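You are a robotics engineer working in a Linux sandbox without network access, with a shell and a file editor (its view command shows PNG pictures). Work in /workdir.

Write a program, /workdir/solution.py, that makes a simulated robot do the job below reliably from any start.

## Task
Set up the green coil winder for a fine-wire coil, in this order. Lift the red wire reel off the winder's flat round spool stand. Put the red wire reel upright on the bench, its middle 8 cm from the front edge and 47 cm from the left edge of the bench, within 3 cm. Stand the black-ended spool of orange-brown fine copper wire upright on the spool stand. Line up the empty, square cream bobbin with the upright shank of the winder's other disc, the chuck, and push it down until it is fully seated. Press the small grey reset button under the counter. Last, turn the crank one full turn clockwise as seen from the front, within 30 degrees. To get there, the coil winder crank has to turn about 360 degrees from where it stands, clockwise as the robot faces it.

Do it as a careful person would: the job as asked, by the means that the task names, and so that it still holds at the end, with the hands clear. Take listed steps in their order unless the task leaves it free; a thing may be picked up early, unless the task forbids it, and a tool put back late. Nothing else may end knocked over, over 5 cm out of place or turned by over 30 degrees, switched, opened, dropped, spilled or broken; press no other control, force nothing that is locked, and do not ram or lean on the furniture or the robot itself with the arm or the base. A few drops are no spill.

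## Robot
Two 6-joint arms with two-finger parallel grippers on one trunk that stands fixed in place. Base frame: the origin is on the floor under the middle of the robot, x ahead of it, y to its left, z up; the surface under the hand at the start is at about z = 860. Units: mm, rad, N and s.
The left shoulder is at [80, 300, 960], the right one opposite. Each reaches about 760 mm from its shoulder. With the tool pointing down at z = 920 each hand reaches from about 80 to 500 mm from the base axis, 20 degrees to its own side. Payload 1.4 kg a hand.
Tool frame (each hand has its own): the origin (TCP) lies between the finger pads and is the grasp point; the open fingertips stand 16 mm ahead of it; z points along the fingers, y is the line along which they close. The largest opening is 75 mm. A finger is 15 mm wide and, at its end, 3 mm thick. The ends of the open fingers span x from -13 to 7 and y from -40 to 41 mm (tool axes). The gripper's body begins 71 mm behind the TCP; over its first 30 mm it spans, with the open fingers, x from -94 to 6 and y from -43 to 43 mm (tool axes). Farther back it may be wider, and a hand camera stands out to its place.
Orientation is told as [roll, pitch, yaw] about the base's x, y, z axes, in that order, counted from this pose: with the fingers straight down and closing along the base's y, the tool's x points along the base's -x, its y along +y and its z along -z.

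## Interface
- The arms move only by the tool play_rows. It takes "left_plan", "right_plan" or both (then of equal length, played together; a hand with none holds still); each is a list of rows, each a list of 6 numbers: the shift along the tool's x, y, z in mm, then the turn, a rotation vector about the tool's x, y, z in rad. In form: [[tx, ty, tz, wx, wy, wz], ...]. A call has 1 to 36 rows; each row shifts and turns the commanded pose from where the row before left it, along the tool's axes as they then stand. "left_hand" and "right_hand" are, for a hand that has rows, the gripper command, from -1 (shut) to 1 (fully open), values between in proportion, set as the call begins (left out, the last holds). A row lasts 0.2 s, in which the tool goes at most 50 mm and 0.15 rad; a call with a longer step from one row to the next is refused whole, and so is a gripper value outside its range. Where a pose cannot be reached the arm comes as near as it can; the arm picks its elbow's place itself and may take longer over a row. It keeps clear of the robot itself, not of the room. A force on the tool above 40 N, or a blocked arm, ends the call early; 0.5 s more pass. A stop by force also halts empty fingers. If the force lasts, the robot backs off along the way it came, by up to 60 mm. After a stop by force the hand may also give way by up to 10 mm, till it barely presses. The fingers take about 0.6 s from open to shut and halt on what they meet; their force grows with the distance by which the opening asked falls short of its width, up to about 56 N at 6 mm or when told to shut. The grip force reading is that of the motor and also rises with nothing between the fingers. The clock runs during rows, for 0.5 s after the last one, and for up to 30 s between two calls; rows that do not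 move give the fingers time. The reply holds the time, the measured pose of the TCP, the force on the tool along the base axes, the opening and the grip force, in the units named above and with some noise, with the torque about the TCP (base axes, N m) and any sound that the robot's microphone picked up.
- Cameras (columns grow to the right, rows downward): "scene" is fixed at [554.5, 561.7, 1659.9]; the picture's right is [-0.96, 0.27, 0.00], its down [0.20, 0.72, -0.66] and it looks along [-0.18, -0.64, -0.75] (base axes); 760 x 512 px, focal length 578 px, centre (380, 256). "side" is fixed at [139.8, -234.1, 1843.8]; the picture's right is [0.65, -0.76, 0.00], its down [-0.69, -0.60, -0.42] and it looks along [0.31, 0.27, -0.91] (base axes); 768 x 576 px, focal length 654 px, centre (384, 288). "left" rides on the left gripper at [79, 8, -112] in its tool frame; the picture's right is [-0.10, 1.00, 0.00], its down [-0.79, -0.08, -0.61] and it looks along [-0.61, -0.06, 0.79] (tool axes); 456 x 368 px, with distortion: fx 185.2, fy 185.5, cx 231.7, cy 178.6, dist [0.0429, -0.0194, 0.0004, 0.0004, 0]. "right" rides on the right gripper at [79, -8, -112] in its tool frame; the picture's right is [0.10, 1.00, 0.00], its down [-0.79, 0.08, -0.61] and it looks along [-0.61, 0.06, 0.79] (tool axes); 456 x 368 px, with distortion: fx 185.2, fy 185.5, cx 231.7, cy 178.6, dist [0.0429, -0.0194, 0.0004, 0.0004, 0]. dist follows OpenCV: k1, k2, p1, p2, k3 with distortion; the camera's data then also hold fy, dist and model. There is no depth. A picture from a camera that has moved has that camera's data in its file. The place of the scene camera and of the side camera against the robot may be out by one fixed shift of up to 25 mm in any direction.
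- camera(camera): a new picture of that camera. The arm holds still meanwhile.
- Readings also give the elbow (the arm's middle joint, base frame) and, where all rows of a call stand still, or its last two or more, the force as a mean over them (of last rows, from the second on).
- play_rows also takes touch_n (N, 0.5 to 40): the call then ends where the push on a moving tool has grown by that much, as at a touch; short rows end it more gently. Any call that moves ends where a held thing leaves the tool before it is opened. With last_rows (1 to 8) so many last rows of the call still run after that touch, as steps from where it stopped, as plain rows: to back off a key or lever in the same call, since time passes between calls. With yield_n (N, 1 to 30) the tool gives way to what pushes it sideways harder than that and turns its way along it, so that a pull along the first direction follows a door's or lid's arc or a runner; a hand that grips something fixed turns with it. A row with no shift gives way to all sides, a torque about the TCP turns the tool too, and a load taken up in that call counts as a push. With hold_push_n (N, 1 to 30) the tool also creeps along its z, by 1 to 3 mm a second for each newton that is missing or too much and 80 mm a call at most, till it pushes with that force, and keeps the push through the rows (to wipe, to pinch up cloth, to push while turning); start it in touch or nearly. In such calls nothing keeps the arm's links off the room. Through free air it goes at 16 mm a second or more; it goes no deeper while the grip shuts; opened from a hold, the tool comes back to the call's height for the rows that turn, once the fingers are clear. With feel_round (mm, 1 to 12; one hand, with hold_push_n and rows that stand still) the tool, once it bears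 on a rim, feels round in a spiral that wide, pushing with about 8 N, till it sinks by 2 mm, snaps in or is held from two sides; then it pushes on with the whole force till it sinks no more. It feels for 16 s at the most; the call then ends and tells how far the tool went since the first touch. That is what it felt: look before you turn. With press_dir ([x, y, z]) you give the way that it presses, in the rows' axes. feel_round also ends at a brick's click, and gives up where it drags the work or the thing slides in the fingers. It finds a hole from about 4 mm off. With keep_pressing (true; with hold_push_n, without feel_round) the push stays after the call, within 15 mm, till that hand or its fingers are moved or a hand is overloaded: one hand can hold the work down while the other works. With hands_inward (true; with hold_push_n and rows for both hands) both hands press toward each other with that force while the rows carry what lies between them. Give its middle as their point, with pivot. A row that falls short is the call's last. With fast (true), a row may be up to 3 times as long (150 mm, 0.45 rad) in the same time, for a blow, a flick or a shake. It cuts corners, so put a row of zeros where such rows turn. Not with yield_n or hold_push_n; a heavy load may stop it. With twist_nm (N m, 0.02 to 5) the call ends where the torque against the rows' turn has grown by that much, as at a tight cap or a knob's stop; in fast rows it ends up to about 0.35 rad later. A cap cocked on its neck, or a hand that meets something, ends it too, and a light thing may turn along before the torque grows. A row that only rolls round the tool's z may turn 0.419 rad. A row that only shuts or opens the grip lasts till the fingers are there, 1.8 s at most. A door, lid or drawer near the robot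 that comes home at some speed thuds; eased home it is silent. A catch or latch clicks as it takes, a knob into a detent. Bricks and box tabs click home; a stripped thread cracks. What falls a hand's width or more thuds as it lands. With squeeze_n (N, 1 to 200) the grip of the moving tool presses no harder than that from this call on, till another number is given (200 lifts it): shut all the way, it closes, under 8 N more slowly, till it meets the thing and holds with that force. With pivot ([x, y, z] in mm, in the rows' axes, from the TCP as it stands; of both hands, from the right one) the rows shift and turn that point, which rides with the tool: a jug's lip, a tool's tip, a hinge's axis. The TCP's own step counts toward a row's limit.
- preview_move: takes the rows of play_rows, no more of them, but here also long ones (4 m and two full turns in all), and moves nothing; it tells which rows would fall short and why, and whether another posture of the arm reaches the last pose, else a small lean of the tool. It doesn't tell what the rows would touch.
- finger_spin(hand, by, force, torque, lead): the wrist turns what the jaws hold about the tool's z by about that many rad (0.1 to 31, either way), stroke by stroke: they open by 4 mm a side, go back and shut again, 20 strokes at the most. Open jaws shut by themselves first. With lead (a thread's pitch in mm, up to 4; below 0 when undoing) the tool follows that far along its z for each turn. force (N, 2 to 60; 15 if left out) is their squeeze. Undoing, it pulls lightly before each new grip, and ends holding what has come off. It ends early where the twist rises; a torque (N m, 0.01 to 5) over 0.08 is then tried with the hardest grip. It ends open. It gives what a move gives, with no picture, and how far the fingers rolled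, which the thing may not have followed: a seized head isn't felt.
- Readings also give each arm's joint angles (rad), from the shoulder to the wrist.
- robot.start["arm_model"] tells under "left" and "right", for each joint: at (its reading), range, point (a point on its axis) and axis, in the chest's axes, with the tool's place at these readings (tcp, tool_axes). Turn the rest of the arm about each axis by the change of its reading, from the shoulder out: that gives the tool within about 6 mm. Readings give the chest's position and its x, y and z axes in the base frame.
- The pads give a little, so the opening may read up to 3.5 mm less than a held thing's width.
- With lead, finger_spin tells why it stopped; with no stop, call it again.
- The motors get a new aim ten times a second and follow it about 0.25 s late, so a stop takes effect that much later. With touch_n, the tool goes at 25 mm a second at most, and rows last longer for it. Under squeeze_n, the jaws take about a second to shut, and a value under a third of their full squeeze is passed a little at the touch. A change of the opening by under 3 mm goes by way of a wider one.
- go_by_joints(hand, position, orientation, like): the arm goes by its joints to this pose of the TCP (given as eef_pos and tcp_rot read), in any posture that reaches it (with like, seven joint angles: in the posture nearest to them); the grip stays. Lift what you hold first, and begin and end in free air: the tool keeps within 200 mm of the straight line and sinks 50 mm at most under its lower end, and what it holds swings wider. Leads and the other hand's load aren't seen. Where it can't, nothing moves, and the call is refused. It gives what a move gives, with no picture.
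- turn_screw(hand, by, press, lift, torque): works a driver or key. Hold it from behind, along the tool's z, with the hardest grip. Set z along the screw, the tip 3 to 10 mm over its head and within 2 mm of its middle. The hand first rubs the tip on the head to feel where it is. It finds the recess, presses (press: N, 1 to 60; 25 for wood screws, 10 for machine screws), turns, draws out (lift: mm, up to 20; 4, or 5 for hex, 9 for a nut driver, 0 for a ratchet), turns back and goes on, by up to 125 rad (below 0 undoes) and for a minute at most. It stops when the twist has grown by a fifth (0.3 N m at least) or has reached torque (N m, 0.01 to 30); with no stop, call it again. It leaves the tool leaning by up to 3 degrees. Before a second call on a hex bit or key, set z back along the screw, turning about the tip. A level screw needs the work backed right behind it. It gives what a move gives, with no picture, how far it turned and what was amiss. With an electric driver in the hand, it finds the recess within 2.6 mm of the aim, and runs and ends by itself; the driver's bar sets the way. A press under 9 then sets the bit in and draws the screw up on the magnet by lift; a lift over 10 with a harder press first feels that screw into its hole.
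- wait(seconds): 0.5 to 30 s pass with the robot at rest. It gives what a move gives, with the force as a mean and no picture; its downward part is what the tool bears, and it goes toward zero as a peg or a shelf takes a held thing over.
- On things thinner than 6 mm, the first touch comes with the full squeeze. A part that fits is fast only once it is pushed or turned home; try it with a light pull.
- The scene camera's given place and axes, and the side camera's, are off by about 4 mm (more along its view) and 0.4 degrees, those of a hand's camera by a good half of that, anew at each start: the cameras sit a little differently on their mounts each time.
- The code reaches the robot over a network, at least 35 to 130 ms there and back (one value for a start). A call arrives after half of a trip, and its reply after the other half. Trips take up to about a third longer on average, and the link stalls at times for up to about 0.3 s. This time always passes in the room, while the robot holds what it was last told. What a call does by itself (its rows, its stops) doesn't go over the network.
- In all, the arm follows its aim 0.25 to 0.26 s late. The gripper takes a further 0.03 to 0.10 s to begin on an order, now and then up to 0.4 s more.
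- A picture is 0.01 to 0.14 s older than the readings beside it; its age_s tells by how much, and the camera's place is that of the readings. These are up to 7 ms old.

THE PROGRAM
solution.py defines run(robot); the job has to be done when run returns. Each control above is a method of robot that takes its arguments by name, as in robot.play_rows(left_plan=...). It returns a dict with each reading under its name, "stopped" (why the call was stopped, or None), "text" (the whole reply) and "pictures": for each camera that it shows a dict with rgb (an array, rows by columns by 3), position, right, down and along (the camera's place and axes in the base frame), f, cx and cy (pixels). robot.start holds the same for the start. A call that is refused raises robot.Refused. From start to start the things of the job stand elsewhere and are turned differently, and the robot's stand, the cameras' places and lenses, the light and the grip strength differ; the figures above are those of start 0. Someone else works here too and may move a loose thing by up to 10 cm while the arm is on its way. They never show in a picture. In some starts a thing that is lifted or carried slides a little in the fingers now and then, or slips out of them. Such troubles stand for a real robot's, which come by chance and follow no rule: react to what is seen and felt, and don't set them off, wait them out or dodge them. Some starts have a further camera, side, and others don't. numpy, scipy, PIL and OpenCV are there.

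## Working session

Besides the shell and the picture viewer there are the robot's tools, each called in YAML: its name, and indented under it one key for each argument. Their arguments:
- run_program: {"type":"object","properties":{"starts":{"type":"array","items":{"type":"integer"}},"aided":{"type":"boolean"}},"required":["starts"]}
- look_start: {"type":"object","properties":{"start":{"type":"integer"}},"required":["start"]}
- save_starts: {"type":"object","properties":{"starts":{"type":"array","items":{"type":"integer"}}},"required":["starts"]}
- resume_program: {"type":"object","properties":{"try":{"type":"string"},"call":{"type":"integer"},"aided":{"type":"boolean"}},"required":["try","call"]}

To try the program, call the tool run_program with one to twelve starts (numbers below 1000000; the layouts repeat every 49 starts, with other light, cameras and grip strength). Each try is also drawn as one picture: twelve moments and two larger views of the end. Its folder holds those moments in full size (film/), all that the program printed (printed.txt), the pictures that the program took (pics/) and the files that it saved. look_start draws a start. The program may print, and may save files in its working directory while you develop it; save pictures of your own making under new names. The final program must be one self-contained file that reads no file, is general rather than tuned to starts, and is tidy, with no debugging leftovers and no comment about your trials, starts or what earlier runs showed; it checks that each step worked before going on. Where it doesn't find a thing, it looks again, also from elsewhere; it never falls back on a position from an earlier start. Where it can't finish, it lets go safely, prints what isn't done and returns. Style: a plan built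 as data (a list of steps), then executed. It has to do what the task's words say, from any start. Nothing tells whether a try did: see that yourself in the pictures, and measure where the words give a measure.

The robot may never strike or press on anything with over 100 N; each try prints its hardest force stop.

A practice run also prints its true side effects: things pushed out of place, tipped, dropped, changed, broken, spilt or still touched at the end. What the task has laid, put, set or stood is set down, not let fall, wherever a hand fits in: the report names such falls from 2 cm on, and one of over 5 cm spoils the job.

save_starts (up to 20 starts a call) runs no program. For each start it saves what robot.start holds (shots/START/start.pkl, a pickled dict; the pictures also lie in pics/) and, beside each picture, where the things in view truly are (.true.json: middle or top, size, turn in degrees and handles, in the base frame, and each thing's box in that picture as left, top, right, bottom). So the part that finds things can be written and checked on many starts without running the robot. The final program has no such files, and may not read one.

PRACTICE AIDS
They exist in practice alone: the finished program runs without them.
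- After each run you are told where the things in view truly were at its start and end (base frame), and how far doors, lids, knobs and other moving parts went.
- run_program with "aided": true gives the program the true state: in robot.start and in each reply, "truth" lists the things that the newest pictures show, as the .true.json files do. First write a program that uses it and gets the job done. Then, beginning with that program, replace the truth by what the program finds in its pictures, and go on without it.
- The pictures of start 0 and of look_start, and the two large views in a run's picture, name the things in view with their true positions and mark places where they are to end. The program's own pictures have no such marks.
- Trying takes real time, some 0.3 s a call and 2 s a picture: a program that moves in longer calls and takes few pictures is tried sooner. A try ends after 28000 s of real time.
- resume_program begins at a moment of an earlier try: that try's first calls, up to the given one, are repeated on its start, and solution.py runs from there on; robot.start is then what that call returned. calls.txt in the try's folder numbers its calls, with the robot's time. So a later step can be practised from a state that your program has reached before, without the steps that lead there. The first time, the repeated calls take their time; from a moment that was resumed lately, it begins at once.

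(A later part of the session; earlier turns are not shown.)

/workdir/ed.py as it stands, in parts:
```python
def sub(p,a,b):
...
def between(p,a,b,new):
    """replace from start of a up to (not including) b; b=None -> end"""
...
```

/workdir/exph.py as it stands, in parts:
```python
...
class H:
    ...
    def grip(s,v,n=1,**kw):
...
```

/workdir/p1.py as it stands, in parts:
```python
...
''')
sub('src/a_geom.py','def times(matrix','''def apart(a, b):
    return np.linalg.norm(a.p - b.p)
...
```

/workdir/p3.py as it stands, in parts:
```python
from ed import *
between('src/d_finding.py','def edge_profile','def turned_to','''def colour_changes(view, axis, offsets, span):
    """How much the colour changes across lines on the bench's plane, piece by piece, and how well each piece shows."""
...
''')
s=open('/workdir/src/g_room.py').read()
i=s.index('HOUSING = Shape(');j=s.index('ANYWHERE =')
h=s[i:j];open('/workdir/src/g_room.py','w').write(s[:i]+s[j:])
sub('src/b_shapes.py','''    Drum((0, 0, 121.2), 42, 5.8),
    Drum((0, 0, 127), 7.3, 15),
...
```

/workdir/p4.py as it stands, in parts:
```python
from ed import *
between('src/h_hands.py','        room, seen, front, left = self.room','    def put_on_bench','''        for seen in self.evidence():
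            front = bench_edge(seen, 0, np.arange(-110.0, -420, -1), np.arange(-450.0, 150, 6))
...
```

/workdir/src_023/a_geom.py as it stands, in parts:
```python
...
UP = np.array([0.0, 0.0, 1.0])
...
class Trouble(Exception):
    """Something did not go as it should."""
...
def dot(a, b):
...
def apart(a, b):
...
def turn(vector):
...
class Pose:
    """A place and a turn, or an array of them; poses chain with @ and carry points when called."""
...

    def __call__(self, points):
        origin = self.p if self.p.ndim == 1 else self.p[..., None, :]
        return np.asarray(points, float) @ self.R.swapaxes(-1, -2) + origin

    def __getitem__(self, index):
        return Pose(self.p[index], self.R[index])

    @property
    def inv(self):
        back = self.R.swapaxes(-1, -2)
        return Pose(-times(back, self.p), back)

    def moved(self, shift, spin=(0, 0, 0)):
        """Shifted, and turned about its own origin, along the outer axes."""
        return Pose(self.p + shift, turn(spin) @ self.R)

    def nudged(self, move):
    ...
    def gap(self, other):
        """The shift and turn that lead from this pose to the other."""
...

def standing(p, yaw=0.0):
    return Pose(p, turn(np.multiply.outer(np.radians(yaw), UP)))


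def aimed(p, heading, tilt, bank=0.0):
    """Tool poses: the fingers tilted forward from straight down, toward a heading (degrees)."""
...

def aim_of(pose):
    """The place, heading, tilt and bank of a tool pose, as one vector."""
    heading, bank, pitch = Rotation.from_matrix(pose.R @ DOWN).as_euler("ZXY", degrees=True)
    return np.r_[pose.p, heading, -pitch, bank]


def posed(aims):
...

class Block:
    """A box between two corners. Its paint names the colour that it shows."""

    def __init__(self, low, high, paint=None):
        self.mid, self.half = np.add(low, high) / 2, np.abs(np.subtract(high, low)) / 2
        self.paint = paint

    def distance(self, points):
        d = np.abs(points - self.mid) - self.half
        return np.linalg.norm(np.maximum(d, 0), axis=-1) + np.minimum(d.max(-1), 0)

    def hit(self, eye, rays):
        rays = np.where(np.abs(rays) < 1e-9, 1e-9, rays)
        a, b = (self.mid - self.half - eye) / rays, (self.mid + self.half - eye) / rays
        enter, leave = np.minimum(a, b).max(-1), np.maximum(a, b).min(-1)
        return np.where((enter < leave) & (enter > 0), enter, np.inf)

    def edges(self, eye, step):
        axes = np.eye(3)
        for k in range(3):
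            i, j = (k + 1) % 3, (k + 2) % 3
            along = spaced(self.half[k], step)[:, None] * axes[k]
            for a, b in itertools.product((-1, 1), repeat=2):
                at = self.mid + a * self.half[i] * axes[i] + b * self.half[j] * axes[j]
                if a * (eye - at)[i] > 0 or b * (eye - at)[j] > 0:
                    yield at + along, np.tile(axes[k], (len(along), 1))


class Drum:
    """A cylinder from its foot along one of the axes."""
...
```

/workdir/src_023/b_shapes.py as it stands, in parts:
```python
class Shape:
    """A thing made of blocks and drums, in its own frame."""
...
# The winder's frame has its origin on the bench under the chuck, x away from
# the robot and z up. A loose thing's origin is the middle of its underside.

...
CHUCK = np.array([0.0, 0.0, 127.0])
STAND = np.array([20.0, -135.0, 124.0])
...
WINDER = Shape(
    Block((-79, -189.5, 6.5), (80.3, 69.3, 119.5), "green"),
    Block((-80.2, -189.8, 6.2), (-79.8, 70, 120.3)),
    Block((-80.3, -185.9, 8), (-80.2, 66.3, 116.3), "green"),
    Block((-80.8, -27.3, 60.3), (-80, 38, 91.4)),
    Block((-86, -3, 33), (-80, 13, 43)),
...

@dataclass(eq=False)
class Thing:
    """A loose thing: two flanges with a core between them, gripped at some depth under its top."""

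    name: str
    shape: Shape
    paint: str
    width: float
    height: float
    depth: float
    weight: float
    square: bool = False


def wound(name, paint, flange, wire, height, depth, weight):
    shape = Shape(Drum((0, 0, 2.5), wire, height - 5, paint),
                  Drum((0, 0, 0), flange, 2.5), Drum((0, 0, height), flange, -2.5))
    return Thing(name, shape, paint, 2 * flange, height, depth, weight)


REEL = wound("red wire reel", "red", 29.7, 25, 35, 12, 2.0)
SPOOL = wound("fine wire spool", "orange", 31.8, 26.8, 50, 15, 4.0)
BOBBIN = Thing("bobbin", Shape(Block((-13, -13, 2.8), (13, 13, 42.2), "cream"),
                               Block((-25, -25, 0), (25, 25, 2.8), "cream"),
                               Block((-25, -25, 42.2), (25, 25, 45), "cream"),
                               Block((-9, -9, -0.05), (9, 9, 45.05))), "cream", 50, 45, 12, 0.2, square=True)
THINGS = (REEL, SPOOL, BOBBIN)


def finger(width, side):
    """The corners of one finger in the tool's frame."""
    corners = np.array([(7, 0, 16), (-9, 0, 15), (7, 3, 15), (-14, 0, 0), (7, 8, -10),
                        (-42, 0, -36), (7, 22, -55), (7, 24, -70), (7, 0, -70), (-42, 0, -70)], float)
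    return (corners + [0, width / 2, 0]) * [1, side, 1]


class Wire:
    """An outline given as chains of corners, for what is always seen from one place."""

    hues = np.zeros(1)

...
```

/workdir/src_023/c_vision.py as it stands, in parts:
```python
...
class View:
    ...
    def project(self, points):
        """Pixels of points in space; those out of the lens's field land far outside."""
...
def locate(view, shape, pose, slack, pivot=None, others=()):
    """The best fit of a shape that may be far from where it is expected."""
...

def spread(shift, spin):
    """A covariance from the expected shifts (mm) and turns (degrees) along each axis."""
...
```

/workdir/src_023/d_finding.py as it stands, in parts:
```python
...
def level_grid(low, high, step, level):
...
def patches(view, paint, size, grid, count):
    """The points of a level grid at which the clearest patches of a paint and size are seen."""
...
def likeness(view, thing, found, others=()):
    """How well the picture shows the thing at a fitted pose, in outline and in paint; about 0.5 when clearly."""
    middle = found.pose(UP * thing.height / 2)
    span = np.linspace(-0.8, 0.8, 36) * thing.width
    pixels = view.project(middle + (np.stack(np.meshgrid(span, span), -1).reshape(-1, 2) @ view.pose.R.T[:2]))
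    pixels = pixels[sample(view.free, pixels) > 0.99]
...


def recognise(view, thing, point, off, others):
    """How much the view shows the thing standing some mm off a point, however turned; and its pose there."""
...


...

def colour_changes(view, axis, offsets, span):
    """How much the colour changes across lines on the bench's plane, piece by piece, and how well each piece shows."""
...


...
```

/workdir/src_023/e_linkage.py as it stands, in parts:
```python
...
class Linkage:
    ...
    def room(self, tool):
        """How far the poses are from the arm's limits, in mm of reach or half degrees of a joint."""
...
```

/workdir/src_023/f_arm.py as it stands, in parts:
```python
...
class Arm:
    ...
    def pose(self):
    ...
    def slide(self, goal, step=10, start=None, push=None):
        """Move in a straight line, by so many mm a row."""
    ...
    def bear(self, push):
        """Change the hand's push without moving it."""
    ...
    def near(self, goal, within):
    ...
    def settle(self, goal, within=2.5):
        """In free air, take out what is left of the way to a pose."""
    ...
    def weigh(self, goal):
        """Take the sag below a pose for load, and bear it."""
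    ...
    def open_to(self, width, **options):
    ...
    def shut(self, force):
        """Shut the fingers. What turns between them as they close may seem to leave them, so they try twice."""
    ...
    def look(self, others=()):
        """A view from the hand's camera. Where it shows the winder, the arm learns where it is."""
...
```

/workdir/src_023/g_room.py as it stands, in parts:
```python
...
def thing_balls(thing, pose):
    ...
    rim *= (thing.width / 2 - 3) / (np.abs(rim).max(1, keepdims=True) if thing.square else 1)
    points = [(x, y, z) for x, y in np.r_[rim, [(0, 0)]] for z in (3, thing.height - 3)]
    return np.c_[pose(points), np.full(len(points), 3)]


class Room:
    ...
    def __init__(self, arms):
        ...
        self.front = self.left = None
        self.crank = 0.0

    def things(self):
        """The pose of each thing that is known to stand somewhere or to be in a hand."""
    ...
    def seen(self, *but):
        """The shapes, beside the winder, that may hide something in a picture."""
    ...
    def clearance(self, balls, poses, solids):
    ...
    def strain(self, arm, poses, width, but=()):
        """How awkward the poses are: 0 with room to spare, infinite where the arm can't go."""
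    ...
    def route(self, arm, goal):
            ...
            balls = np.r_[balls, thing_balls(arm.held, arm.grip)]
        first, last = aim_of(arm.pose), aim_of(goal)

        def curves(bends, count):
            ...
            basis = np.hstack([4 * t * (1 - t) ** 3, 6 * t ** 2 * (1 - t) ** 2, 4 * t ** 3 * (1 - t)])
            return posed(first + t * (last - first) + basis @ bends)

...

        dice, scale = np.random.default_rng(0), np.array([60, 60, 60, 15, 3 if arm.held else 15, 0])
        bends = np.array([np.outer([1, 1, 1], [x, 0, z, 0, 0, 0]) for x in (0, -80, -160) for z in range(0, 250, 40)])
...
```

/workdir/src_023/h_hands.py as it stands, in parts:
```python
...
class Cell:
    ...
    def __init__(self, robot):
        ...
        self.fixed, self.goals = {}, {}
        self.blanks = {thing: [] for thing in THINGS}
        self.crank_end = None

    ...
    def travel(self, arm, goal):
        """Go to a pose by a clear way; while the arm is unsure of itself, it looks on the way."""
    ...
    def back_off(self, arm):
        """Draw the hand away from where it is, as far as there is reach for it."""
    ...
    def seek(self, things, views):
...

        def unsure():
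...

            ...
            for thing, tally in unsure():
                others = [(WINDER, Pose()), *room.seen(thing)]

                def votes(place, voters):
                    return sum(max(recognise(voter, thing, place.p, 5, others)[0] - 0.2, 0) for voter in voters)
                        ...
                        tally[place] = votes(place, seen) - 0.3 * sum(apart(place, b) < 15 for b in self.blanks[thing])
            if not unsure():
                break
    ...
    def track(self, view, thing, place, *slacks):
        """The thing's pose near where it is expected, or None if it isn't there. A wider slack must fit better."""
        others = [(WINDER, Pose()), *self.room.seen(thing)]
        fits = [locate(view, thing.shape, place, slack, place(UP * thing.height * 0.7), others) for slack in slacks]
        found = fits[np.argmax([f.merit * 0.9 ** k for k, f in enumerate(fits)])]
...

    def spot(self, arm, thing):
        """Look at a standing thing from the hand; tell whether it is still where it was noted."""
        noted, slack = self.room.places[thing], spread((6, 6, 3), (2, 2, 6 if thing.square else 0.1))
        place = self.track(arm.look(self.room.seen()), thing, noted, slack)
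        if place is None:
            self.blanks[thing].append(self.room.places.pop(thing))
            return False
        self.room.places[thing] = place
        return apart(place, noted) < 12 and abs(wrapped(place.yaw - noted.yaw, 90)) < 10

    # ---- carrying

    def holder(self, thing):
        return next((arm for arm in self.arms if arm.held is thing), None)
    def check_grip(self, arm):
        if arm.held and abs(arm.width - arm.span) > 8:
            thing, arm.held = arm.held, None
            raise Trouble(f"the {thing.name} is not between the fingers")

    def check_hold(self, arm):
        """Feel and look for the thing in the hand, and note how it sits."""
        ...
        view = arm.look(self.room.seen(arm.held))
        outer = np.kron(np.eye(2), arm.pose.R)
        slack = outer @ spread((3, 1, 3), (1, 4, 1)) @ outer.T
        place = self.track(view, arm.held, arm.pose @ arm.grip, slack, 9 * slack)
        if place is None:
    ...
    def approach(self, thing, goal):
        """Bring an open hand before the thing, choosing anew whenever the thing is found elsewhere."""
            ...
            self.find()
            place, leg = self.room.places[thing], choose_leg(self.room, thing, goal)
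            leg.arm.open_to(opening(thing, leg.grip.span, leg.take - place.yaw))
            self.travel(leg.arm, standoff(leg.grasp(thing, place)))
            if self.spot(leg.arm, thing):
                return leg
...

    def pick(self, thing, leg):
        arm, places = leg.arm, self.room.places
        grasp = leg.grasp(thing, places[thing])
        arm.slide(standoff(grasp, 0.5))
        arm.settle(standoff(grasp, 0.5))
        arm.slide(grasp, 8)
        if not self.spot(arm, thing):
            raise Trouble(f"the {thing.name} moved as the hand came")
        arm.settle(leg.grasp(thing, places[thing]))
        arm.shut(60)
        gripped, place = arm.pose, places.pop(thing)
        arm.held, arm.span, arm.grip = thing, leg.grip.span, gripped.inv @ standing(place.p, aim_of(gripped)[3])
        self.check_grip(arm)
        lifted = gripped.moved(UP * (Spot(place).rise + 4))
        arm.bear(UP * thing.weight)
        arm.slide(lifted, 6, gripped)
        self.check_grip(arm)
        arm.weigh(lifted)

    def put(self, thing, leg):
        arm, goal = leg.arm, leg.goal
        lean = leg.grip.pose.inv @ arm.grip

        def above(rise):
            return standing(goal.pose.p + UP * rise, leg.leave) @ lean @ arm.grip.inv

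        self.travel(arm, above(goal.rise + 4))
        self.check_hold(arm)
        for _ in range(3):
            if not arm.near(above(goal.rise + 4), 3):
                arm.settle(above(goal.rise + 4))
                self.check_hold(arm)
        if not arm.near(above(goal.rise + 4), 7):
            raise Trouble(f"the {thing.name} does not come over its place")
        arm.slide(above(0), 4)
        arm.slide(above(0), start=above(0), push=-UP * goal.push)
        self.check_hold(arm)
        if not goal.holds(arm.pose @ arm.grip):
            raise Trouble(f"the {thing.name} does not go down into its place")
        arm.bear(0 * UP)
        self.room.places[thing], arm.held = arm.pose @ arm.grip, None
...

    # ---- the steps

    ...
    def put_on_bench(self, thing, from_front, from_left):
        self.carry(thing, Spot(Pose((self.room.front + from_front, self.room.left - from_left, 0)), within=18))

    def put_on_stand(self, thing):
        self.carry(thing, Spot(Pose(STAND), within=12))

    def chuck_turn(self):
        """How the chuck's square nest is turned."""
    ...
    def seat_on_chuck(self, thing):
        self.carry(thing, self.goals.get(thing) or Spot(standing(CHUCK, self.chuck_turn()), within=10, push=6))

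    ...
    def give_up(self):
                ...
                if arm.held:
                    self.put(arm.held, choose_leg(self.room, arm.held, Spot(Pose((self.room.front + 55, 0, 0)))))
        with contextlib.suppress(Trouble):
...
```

```bash
cd /workdir && cat > p5.py <<'EOF'
from ed import *
# geometry
between('src/a_geom.py','def aim_of(pose)','class Block','')
between('src/a_geom.py','    @property\n    def lean','def standing','\n')
# things
between('src/b_shapes.py','@dataclass(eq=False)\nclass Thing','def finger(','''@dataclass(eq=False)
class Thing:
    """A loose thing: two flanges with a core between them, gripped at some depth under its top."""

    name: str
    shape: Shape
    paint: str
    width: float
    height: float
    depth: float
    weight: float
    square: bool = False

    def on(self, point, yaw=0.0, lying=False):
        """Its pose as it stands on a point, or lies there on its side."""
        rest = Pose(UP * self.width / 2, turn([0, np.pi / 2, 0])) if lying else Pose(UP * self.height / 2)
        return standing(point, yaw) @ rest

    def askew(self, a, b):
        """By how many degrees it looks turned from one pose to the other."""
        cosines = np.abs(a.R.T @ b.R)
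        return np.degrees(np.arccos(min(cosines[2, 2], cosines[0].max() if self.square else 1)))


def wound(name, paint, flange, wire, height, depth, weight):
    flanges = [Drum((0, 0, end * height / 2), flange, -end * 2.5) for end in (-1, 1)]
    shape = Shape(Drum((0, 0, 2.5 - height / 2), wire, height - 5, paint), *flanges)
    return Thing(name, shape, paint, 2 * flange, height, depth, weight)


REEL = wound("red wire reel", "red", 29.7, 25, 35, 12, 2.0)
SPOOL = wound("fine wire spool", "orange", 31.8, 26.8, 50, 15, 4.0)
BOBBIN = Thing("bobbin", Shape(Block((-13, -13, -19.7), (13, 13, 19.7), "cream"),
                               *[Block((-25, -25, end * 19.7), (25, 25, end * 22.5), "cream") for end in (-1, 1)],
                               Block((-9, -9, -22.55), (9, 9, 22.55))), "cream", 50, 45, 12, 0.2, square=True)
THINGS = (REEL, SPOOL, BOBBIN)


''')
sub('src/b_shapes.py',"A loose thing's origin is the middle of its underside.","A loose thing's origin is its middle, and its z its axis.")
between('src/c_vision.py','def spread(shift',None,'''def spread(shift, spin, axes=np.eye(3)):
    """A covariance from the expected shifts (mm) and turns (degrees) along each of three axes."""
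    sizes = np.kron(np.eye(2), axes) * np.r_[np.broadcast_to(shift, 3), np.radians(np.broadcast_to(spin, 3))]
    return sizes @ sizes.T
''')
# finding
sub('src/d_finding.py','    middle = found.pose(UP * thing.height / 2)\n','')
sub('src/d_finding.py','view.project(middle + (np','view.project(found.pose.p + (np')
between('src/d_finding.py','def recognise(view','def colour_changes','''def resemblance(view, thing, place, slack, others):
    """How much the view shows the thing near a pose, and its pose there."""
    found = locate(view, thing.shape, place, slack, others=others)
    return likeness(view, thing, found, others), found.pose


def recognise(view, thing, point, fallen, others):
    """How much the view shows the thing resting near a point, and its pose. One that has fallen may lean or lie."""
    yaws, spin = ((0, 45), 20) if thing.square else ((0,), 0.1)
    rests = [(1.0, thing.on(point, yaw), spread((14, 14, 2), (1.5, 1.5, spin))) for yaw in yaws]
    if fallen:
        rests += [(0.92, thing.on(point + 6 * UP, yaw), spread((14, 14, 5), (15, 15, spin))) for yaw in yaws]
        rests += [(0.92, thing.on(point, yaw, True), spread((14, 14, 3), (4, 4, 15))) for yaw in range(0, 180, 30)]
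    found = [(odds, *resemblance(view, thing, place, slack, others)) for odds, place, slack in rests]
    return max(found, key=lambda one: one[0] * one[1])[1:]


def search(view, thing, level, low, high, fallen, others):
    """The poses in which the thing seems to rest on a level."""
    rise = thing.height * (0.8 if thing.square else 0.3)
    points = patches(view, thing.paint, thing.width, level_grid(low, high, 4, level + rise), 3) - rise * UP
    return [place for score, place in (recognise(view, thing, point, fallen, others) for point in points) if score > 0.3]


''')
# room
sub('src/g_room.py','for z in (3, thing.height - 3)]','for z in (3 - thing.height / 2, thing.height / 2 - 3)]')
sub('src/g_room.py','        self.crank = 0.0\n','        self.crank, self.misses = 0.0, []\n')
sub('src/g_room.py','first, last = aim_of(arm.pose), aim_of(goal)','first, move = arm.pose, arm.pose.gap(goal)')
sub('src/g_room.py','return posed(first + t * (last - first) + basis @ bends)','return first.nudged(t * move + basis @ bends)')
sub('src/g_room.py','np.array([60, 60, 60, 15, 3 if arm.held else 15, 0])','np.array([60, 60, 60, 0, 0.05 if arm.held else 0.25, 0.25])')
between('src/g_room.py','@dataclass(eq=False)\nclass Spot',None,'''@dataclass(eq=False)
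class Spot:
    """A pose for a thing to rest in, how near to it the thing must end, and how hard it is pushed down."""

    pose: Pose
    within: float = 15.0
    push: float = 1.0

    @property
    def rise(self):
        """How far above the spot the thing comes and goes."""
        return 38.0 if np.linalg.norm(self.pose.p[:2] - CHUCK[:2]) < 35 else 28.0

    def holds(self, place):
        miss, alike = place.p - self.pose.p, abs(dot(place.R[:, 2], self.pose.R[:, 2]))
        return np.linalg.norm(miss[:2]) < self.within and abs(miss[2]) < 5 and alike > np.cos(np.radians(7))


@dataclass
class Grip:
    """A thing's pose in the fingers, its width between them, and the dislike for that; or arrays of these."""

    pose: Pose
    span: np.ndarray
    dislike: np.ndarray

    def __getitem__(self, index):
        return Grip(self.pose[index], self.span[index], self.dislike[index])


@dataclass
class Leg:
    """One way to carry a thing: the arm, its grip, how wide it opens, and how the thing is turned at either end."""

    arm: Arm
    grip: Grip
    width: float
    take: np.ndarray
    leave: np.ndarray
    goal: Spot

    def grasp(self, place):
        return Pose(place.p, self.take) @ self.grip.pose.inv


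def standoff(grasp, share=1.0):
    return grasp.moved(share * (15 * UP - 60 * grasp.R[..., 2]))


def is_lying(pose):
    return abs(pose.R[2, 2]) < 0.7


def usual_grips(thing, lying):
    """Grips across the top flange; by the wall of the bobbin's hole, for a tight corner; and others for what lies."""
    top, tilts = thing.height / 2 - thing.depth, np.r_[30:60:5, 60:70:2.5, 70:91:5]
    grips = [(0, 0, top + high, tilt, 0, thing.width, (high / 5) ** 2) for high in (0, 4, 8) for tilt in tilts]
    if thing.square:
        grips += [(-7.3, side, 30.5, tilt, 0, 16, 14) for side in (-17, 17) for tilt in tilts if 45 <= tilt <= 70]
    if lying:
        grips += [(0, 0, top + 4, tilt, 0, thing.width, 1) for tilt in (-60, -45, -30, 0, 15, 100)]
        grips += [(*(UP * 8 @ turn([np.pi / 2, 0, 0]) @ turn([0, 0, np.radians(tilt)])), tilt, 90, thing.height, 3)
                  for tilt in (30, 45, 60)]
    x, y, z, tilt, bank, span, dislike = np.array(grips).T
    return Grip(aimed(np.c_[x, y, z], 0, tilt, bank).inv, span, dislike + np.minimum(((tilt - 50) / 25) ** 2, 3))


def leaning_grips(arm):
    """A held thing may be set down leaning a little, or a little short, as if it sat differently in the fingers."""
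    roll, pitch, short = np.array(list(itertools.product((-3, 0, 3), (-4, -2, 0, 2, 4), (0, 3.5)))).T
    shifted = Pose(np.outer(short, -UP), turn(np.radians(np.c_[roll, pitch, 0 * roll])))
    return Grip(arm.grip @ shifted, arm.span + 0 * roll, (roll / 2) ** 2 + (pitch / 2) ** 2 + 2 * short)


def best_grasps(room, arm, thing, grips, spot, skews):
    """For each grip, the least strain of a grasp at the spot, with the thing's turn and the fingers' opening for it."""
    spins = np.add.outer(np.arange(0, 360, 90), skews) if thing.square else np.arange(0, 360, 7.5)
    spins, skews = np.tile(spins.ravel(), 2), np.resize(skews, 2 * spins.size)
    flips = turn(np.outer(np.arange(len(spins)) >= len(spins) / 2, [np.pi, 0, 0]))
    turns = spot.pose.R @ flips @ standing((0, 0, 0), spins).R
    grasps, span = Pose(spot.pose.p, turns) @ grips.pose[:, None].inv, grips.span[:, None] + 0 * skews
    width = np.minimum(span * (np.cos(np.radians(skews)) + np.abs(np.sin(np.radians(skews)))) + 15, 75)
    facing = np.arctan2(*(spot.pose.p - arm.base(arm.link.foot))[1::-1]) / 2
    fingers = grasps.R[..., 2] @ turn(facing * UP)
    cost = (np.arctan2(fingers[..., 1], fingers[..., 0] + 0.2) / 0.65) ** 2 + (skews * thing.width / span / 13) ** 2
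    for miss in room.misses:
        cost += 6 * np.exp(-((grasps.gap(miss) / [5, 5, 5, 0.25, 0.25, 0.25]) ** 2).sum(-1))
    cost[(fingers[..., 0] < -0.3) | (fingers[..., 2] > 0.2) | (turns[:, 2, 2] < -0.7)] = np.inf
    for poses, opening, weight in ((grasps, width, 0.3), (grasps, span, 0.3), (standoff(grasps, 0.4), width, 0.5),
                                   (standoff(grasps), width, 0.5), (grasps.moved(UP * spot.rise), span, 1.0)):
        left = np.isfinite(cost)
        cost[left] += weight * room.strain(arm, poses[left], opening[left], [thing])
    rows, best = np.arange(len(cost)), cost.argmin(1)
    return cost[rows, best], turns[best], width[rows, best]


def rests(room, thing, lying):
    """Free spots along the front of the bench, where a thing may be set down to be gripped anew."""
    turns = [(yaw, False) for yaw in ((0, -20, 20) if thing.square else (0,))] + [(0, True), (60, True), (120, True)] * lying
    poses = [thing.on((room.front + 55, y, 0), *way) for y in np.arange(-300, room.left - 45, 30) for way in turns]
    solids = room.solids(None, [thing, *room.arms])[1:]
    return [Spot(pose) for pose in poses if room.clearance(thing_balls(thing, Pose()), pose, solids) > 15]


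def choose_leg(room, thing, goal):
    """The first leg of the easiest way to the goal: straight there, or by rests on the bench."""
    holder = next((arm for arm in room.arms if arm.held is thing), None)
    source = Spot(room.things()[thing])
    lying = is_lying(source.pose)
    usual = usual_grips(thing, lying)
    first_arms, first_grips = ([holder], leaning_grips(holder)) if holder else (room.arms, usual)

    @functools.cache
    def ways(arm, spot, first):
        skews = np.arange(-24, 25, 8) if spot is source and thing.square else np.zeros(1)
        return best_grasps(room, arm, thing, first_grips if first and holder else usual, spot, skews)

    def costs(start, end):
        """The cost of a leg for each arm and grip."""
        held = bool(holder) and start is source
        arms, grips = (first_arms, first_grips) if start is source else (room.arms, usual)
        strains = [ways(arm, end, held)[0] + (0 if held else ways(arm, start, False)[0]) for arm in arms]
        return np.array(strains) + grips.dislike * (1.0 if end is goal else 0.4)

    to_go = {goal: 0.0}
    if costs(source, goal).min() > 8:
        spots = rests(room, thing, lying)
        for _ in range(1 + lying):
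            to_go.update({spot: min(costs(spot, end).min() + rest for end, rest in to_go.items()) + 8 for spot in spots})
    end = min(to_go, key=lambda end: costs(source, end).min() + to_go[end])
    table = costs(source, end) + to_go[end]
    if not np.isfinite(table.min()):
        raise Trouble(f"no hand can carry the {thing.name} to its place")
    arm, k = first_arms[table.min(1).argmin()], table.min(0).argmin()
    _, take, width = ways(arm, source, bool(holder))
    return Leg(arm, first_grips[k], width[k], take[k], ways(arm, end, bool(holder))[1][k], end)
''')
# hands
sub('src/h_hands.py','self.blanks = {thing: [] for thing in THINGS}','self.blanks, self.fallen = {thing: [] for thing in THINGS}, set()')
between('src/h_hands.py','                others = [(WINDER, Pose()), *room.seen(thing)]\n\n                def votes','            if not unsure()','''                others, slack = [(WINDER, Pose()), *room.seen(thing)], spread((5, 5, 3), (3, 3, 6))

                def votes(place, voters):
                    return sum(max(resemblance(voter, thing, place, slack, others)[0] - 0.2, 0) for voter in voters)

                for place in tally:
                    tally[place] += votes(place, [view])
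                for place in itertools.chain(*(search(view, thing, *area, thing in self.fallen, others) for area in areas)):
                    if all(apart(place, known) > 12 or thing.askew(place, known) > 12 for known in tally):
                        tally[place] = votes(place, seen) - 0.3 * sum(apart(place, b) < 15 for b in self.blanks[thing])
''')
sub('src/h_hands.py','locate(view, thing.shape, place, slack, place(UP * thing.height * 0.7), others)','locate(view, thing.shape, place, slack, place.p + UP * thing.height / 5, others)')
between('src/h_hands.py','    def spot(self','    # ---- carrying','''    def spot(self, arm, thing):
        """Look at a resting thing from the hand; tell whether it is still as it was noted."""
        noted = self.room.places[thing]
        slacks = spread((6, 6, 3), (2, 2, 6)), spread((10, 10, 5), 12)
        place = self.track(arm.look(self.room.seen()), thing, noted, *slacks[:1 + (thing in self.fallen)])
        if place is None:
            self.blanks[thing].append(self.room.places.pop(thing))
            self.fallen.add(thing)
            return False
        self.room.places[thing] = place
        return apart(place, noted) < 12 and thing.askew(place, noted) < 10

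''')
sub('src/h_hands.py','''            thing, arm.held = arm.held, None
''','''            thing, arm.held = arm.held, None
            self.fallen.add(thing)
''')
sub('src/h_hands.py','''        outer = np.kron(np.eye(2), arm.pose.R)
        slack = outer @ spread((3, 1, 3), (1, 4, 1)) @ outer.T
''','''        slack = spread((3, 1, 3), (1, 4, 1), arm.pose.R)
''')
between('src/h_hands.py','            place, leg = self.room.places[thing], choose_leg','            if self.spot(leg.arm','''            leg = choose_leg(self.room, thing, goal)
            leg.arm.open_to(leg.width)
            self.travel(leg.arm, standoff(leg.grasp(self.room.places[thing])))
''')
between('src/h_hands.py','    def pick(self','    # ---- the steps','''    def pick(self, thing, leg):
        """Grip the thing and lift it. A grasp that fails is noted, so that the next one differs."""
        arm, places = leg.arm, self.room.places
        grasp = leg.grasp(places[thing])
        self.room.misses.append(grasp)
        arm.slide(standoff(grasp, 0.5))
        arm.settle(standoff(grasp, 0.5))
        arm.slide(grasp, 8)
        if not self.spot(arm, thing):
            raise Trouble(f"the {thing.name} moved as the hand came")
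        arm.settle(leg.grasp(places[thing]))
        arm.shut(60)
        gripped, place = arm.pose, places.pop(thing)
        arm.held, arm.span, arm.grip = thing, leg.grip.span, gripped.inv @ Pose(place.p, leg.take)
        self.check_grip(arm)
        self.room.misses.pop()
        lifted = gripped.moved(UP * (Spot(place).rise + 4))
        arm.bear(UP * thing.weight)
        arm.slide(lifted, 6, gripped)
        self.check_grip(arm)
        arm.weigh(lifted)
        self.check_hold(arm)

    def put(self, thing, leg):
        """Set the held thing down and let go; if it slides in the fingers on the way, keep it for another plan."""
        arm, goal, planned = leg.arm, leg.goal, leg.arm.grip

        def above(rise):
            return Pose(goal.pose.p + UP * rise, leg.leave) @ leg.grip.pose.inv @ planned @ arm.grip.inv

        self.travel(arm, above(goal.rise + 4))
        for _ in range(4):
            self.check_hold(arm)
            if apart(arm.grip, planned) > 7 or thing.askew(arm.grip, planned) > 6:
                return
            if arm.near(above(goal.rise + 4), 3):
                break
            arm.settle(above(goal.rise + 4))
        if not arm.near(above(goal.rise + 4), 7):
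            raise Trouble(f"the {thing.name} does not come over its place")
        arm.slide(above(0), 4)
        arm.slide(above(0), start=above(0), push=-UP * goal.push)
        self.check_hold(arm)
        if not goal.holds(arm.pose @ arm.grip):
            raise Trouble(f"the {thing.name} does not go down into its place")
        arm.bear(0 * UP)
        self.room.places[thing], arm.held = arm.pose @ arm.grip, None
        arm.open_to(arm.span + 15)
        self.back_off(arm)
        self.spot(arm, thing)

    def carry(self, thing, goal):
        """Bring a thing to its spot, and see from close by that it stands there."""
        self.goals[thing], places = goal, self.room.places
        for _ in range(6):
            if self.holder(thing):
                self.check_hold(self.holder(thing))
            else:
                leg = self.approach(thing, goal)
                if goal.holds(places[thing]):
                    return
                self.pick(thing, leg)
            self.put(thing, choose_leg(self.room, thing, goal))
            if thing in places and goal.holds(places[thing]):
                return
        raise Trouble(f"the {thing.name} does not stay in its place")

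''')
sub('src/h_hands.py','Spot(Pose((self.room.front + from_front, self.room.left - from_left, 0)), within=18)','Spot(thing.on((self.room.front + from_front, self.room.left - from_left, 0)), within=18)')
sub('src/h_hands.py','Spot(Pose(STAND), within=12)','Spot(thing.on(STAND), within=12)')
sub('src/h_hands.py','Spot(standing(CHUCK, self.chuck_turn()), within','Spot(thing.on(CHUCK, self.chuck_turn()), within')
sub('src/h_hands.py','Spot(Pose((self.room.front + 55, 0, 0)))','Spot(arm.held.on((self.room.front + 55, 0, 0)))')
EOF
python p5.py && python build.py && grep -n "def aimed" -A8 src/a_geom.py
```

```text
1598 lines
97:def aimed(p, heading, tilt, bank=0.0):
98-    """Tool poses: the fingers tilted forward from straight down, toward a heading (degrees)."""
99-    values = np.stack(np.broadcast_arrays(*np.moveaxis(p, -1, 0), heading, bank, -np.asarray(tilt)), -1)
100-    R = Rotation.from_euler("ZXY", values[..., 3:].reshape(-1, 3), degrees=True).as_matrix() @ DOWN
101-    return Pose(values[..., :3], R.reshape(values.shape[:-1] + (3, 3)))
102-
103-
104-class Block:
105-    """A box between two corners. Its paint names the colour that it shows."""
```

```bash
cd /workdir; ls; wc -l src/* src_023/*; cat build.py
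```

```text
build.py
ctx.sh
dev.py
e1.py
e10.py
e11.py
e12.py
e2.py
e3.py
e4.py
e5.py
e6.py
e7.py
e9.py
ed.py
edges.pkl
exph.py
fits.pkl
hooks.py
kin.py
lg.sh
mont.py
o0.txt
o1.txt
p1.py
p2.py
p3.py
p4.py
p5.py
pics
pm.py
runs
shots
solution.py
src
src_023
start0
t1.py
t10.py
t11.py
t12.py
t12m.py
t13.py
t14.py
t15.py
t16.py
t17.py
t18.py
t19.py
t2.py
t20.py
t21.py
t22.py
t23.py
t24.py
t25.py
t26.py
t27.py
t28.py
t29.py
t3.py
t30.py
t31.py
t32.py
t33.py
t34.py
t35.py
t36.py
t4.py
t5.py
t6.py
t7.py
t8.py
t9.py
tab.py
v
vis.py
wfit.pkl
wp.pkl
   176 src/a_geom.py
   130 src/b_shapes.py
   205 src/c_vision.py
   113 src/d_finding.py
    99 src/e_linkage.py
   167 src/f_arm.py
   269 src/g_room.py
   395 src/h_hands.py
    44 src/i_plan.py
   190 src_023/a_geom.py
   121 src_023/b_shapes.py
   204 src_023/c_vision.py
   104 src_023/d_finding.py
    99 src_023/e_linkage.py
   167 src_023/f_arm.py
   249 src_023/g_room.py
   386 src_023/h_hands.py
    44 src_023/i_plan.py
  3162 total
import glob,sys
s=''.join(open(f).read() for f in sorted(glob.glob('/workdir/src/*.py')))
for f in sys.argv[1:]: s+='\n\n'+open(f).read()
open('/workdir/solution.py','w').write(s); compile(s,'solution.py','exec'); print(len(s.splitlines()),'lines')
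```

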